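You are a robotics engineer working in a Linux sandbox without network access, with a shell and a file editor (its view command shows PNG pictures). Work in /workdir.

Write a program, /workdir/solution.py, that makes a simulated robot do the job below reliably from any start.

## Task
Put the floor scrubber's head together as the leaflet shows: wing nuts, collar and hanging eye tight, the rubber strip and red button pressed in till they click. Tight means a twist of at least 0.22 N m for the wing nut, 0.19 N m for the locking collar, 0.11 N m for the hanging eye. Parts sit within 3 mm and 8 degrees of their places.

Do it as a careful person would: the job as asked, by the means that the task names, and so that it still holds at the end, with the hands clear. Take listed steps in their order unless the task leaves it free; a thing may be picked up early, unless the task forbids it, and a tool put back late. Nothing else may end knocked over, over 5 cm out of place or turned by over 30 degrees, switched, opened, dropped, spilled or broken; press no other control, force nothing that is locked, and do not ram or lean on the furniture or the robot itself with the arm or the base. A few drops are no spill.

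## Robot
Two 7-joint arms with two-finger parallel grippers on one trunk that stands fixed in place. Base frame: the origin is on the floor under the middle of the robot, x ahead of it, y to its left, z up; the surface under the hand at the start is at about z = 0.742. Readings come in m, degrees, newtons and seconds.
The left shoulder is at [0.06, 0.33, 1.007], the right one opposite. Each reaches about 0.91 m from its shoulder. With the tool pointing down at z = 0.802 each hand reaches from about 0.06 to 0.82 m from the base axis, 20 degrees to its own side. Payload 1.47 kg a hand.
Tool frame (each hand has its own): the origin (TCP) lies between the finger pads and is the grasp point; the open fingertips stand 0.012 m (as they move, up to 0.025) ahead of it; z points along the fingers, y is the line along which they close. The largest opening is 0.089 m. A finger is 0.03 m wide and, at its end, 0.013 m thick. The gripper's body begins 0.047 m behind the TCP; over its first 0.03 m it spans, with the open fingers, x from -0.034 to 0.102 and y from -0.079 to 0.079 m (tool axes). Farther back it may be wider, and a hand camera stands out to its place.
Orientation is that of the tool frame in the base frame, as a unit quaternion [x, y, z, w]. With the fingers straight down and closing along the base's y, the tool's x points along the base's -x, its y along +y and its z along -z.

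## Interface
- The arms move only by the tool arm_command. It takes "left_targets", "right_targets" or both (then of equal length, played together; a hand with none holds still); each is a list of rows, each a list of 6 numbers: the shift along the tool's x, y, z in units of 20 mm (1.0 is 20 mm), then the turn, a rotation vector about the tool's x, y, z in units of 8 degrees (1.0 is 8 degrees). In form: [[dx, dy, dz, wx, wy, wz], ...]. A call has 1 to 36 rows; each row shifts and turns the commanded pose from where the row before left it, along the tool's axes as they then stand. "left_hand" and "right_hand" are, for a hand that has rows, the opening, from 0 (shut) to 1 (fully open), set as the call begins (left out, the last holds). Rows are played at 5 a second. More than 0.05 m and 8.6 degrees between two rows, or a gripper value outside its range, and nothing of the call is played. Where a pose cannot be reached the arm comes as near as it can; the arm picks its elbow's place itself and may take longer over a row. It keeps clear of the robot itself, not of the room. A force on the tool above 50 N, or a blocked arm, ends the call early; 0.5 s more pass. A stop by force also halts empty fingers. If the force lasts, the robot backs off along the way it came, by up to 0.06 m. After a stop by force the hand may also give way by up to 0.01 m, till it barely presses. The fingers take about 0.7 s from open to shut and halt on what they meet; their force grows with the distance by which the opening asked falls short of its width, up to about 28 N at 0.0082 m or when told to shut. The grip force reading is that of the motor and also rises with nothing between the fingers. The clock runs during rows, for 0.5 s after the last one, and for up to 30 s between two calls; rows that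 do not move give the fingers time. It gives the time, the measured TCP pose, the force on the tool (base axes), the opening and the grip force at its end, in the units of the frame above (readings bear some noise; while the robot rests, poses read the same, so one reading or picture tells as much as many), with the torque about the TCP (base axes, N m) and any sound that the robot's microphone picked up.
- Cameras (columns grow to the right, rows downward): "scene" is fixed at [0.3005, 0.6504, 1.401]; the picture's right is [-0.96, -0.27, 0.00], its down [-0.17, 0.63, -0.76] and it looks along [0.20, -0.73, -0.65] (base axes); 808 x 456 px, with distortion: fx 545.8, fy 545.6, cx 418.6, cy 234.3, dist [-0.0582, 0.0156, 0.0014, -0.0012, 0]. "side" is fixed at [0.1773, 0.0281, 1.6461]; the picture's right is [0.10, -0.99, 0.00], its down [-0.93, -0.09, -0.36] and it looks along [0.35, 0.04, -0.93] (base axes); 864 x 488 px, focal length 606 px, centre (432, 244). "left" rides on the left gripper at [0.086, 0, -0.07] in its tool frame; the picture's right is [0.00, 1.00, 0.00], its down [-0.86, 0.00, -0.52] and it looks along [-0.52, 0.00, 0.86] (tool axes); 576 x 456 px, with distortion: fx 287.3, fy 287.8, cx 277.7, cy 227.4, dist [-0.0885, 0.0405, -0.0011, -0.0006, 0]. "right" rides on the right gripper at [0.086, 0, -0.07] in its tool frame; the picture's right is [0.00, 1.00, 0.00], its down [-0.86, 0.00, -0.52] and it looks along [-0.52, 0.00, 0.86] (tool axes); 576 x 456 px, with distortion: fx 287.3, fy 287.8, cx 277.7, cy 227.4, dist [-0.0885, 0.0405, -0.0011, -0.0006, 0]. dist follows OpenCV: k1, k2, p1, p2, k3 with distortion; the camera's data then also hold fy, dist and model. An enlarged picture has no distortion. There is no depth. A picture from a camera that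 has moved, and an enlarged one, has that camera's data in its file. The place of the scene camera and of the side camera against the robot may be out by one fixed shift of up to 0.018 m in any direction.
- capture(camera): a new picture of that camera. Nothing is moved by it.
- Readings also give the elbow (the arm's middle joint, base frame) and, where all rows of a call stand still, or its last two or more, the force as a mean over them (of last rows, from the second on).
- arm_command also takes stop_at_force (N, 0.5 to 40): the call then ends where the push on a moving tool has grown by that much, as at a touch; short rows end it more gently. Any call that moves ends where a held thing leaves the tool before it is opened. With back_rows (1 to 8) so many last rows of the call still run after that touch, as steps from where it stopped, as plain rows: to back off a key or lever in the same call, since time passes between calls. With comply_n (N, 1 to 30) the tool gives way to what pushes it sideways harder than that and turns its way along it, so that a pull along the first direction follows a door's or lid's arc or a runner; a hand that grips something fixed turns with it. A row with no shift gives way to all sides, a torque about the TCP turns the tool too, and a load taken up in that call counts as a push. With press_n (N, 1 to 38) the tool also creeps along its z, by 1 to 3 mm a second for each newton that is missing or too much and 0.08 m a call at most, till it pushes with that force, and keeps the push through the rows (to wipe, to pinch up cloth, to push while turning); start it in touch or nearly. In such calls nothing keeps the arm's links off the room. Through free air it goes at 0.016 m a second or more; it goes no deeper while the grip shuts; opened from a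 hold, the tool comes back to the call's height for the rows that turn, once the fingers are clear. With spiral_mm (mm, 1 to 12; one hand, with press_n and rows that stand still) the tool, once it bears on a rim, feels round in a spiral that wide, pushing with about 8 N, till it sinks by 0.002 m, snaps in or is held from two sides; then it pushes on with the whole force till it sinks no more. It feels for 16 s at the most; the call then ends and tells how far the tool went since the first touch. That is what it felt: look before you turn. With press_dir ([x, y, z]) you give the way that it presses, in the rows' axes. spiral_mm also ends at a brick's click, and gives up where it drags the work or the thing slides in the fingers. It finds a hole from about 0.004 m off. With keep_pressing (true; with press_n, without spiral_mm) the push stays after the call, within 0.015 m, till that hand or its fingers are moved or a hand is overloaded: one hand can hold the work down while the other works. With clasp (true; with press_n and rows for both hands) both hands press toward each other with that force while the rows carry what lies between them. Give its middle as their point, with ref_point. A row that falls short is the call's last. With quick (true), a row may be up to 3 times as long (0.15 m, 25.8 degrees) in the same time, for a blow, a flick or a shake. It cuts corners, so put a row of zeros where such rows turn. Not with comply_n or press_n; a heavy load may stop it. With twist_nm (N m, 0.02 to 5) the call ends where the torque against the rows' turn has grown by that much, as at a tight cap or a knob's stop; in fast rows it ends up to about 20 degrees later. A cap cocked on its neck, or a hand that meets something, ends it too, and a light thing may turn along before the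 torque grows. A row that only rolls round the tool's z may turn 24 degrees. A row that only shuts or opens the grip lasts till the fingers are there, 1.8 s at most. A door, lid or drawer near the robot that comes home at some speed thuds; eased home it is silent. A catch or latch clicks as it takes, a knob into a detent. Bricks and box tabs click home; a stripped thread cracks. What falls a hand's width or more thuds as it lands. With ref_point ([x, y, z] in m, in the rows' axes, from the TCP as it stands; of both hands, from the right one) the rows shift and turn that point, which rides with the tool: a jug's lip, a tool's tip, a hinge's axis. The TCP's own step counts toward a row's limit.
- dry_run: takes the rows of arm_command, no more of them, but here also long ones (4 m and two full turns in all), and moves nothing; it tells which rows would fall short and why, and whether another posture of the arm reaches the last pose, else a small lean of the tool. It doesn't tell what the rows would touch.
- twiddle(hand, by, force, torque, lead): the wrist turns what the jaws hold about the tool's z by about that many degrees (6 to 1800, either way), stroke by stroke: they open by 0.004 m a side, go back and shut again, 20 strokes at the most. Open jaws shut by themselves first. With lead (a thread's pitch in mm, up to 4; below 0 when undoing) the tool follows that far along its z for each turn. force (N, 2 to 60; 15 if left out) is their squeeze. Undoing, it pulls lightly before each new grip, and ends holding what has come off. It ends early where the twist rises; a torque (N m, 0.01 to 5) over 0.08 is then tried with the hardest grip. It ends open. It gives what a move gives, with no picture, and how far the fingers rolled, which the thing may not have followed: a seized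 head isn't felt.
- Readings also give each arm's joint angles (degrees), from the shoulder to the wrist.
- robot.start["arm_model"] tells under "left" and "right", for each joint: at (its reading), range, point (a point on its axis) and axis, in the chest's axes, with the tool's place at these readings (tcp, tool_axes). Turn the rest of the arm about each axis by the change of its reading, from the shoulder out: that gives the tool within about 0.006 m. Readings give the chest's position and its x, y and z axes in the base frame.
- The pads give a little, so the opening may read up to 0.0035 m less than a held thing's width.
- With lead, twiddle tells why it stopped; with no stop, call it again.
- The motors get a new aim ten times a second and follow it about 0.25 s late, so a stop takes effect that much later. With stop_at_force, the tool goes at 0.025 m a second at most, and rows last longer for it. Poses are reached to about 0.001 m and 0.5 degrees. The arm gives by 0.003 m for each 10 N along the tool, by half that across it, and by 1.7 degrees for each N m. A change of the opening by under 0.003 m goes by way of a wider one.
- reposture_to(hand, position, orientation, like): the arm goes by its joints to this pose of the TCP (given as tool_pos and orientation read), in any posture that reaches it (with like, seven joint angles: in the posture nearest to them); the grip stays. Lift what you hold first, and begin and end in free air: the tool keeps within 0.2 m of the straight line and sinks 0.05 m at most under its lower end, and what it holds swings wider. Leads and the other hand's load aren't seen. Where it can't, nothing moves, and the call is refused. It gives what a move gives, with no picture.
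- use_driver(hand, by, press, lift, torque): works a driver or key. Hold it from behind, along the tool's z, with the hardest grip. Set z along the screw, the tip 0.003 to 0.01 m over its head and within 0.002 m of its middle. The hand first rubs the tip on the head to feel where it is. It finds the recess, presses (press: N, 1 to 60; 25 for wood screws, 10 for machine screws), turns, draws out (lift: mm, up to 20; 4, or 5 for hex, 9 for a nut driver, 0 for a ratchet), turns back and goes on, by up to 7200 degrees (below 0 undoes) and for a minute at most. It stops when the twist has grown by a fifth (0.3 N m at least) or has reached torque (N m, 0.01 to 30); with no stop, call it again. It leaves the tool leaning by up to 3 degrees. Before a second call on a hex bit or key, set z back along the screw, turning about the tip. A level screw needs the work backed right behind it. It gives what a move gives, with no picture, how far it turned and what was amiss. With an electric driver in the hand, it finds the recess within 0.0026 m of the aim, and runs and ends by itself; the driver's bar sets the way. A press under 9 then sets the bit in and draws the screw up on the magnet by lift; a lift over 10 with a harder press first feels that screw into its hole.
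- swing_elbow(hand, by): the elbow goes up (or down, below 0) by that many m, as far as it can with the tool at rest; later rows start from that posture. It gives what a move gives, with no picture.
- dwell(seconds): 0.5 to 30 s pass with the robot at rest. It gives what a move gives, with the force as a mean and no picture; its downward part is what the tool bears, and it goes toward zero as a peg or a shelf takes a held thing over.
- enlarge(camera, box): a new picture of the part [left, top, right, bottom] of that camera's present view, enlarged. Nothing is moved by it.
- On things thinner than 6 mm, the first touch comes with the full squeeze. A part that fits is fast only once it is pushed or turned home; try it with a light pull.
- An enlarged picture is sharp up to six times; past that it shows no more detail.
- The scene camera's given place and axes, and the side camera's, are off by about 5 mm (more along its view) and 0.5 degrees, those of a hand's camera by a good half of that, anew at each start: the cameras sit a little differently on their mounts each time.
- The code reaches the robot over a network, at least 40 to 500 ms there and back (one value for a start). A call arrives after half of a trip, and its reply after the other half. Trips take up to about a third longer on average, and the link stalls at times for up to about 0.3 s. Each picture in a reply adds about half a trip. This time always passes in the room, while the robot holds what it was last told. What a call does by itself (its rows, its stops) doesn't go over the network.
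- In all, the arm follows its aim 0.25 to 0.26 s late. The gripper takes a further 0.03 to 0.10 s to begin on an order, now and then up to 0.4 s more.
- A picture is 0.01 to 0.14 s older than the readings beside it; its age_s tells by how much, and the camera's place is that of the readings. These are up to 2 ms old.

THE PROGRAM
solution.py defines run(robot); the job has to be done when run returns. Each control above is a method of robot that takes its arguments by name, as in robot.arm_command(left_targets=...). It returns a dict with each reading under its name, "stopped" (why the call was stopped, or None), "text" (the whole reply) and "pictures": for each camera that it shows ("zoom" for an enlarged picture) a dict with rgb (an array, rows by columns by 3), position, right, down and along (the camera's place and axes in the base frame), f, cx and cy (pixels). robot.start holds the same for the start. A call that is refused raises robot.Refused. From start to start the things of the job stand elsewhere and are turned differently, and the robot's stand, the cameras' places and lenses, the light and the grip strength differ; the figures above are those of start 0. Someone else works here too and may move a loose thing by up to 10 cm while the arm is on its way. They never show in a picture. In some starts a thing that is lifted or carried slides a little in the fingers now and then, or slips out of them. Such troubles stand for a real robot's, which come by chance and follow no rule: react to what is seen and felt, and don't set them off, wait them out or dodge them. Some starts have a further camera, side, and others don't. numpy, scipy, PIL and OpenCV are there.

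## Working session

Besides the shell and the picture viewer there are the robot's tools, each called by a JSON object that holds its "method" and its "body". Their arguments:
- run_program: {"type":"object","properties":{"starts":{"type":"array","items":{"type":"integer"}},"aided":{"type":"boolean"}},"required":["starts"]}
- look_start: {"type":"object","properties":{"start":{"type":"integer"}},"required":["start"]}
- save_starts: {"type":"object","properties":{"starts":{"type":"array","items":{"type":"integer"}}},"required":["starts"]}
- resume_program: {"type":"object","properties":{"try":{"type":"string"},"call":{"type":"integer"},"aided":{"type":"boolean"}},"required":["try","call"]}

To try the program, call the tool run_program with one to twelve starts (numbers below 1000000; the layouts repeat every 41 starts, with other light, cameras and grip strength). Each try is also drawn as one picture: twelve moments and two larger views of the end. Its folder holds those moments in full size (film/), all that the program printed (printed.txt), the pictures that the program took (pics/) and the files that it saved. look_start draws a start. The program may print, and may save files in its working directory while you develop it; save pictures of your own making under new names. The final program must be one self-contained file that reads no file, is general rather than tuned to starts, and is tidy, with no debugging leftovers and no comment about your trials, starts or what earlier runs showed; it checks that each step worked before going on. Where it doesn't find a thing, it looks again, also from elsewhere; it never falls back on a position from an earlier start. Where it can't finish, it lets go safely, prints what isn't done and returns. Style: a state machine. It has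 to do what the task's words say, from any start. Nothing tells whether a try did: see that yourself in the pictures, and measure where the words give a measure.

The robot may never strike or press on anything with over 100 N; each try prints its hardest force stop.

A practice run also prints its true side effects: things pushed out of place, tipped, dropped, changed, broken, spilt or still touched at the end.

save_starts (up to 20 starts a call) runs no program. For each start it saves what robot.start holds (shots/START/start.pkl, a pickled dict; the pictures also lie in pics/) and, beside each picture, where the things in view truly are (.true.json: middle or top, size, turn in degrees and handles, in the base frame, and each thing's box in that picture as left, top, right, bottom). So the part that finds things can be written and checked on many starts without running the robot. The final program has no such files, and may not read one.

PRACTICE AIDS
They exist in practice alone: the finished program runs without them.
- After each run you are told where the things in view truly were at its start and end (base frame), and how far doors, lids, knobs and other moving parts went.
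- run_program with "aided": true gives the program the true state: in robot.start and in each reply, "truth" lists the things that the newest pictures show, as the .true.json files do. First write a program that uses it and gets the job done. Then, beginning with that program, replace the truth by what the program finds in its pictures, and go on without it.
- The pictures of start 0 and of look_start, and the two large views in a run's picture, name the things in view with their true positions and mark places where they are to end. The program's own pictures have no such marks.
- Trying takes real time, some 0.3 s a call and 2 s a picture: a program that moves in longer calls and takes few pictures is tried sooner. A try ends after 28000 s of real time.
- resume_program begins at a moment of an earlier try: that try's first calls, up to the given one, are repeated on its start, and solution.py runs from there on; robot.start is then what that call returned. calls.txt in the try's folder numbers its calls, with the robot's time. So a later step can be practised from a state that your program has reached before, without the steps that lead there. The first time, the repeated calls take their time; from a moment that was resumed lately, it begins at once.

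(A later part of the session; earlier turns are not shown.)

View /workdir/v/ends48.png

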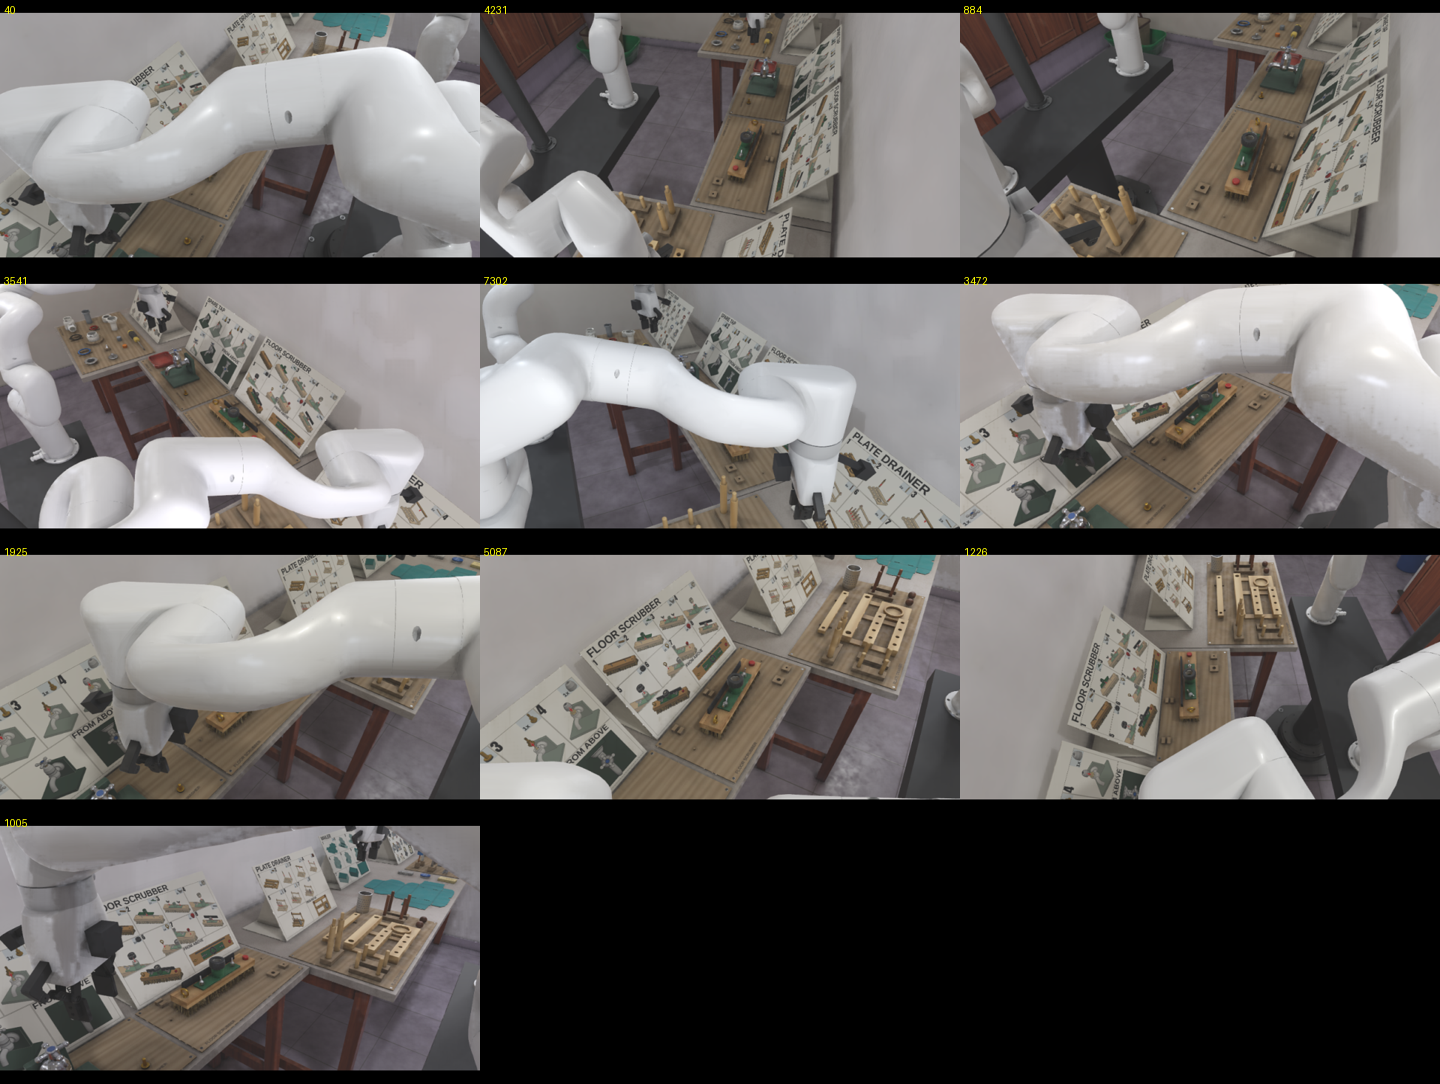

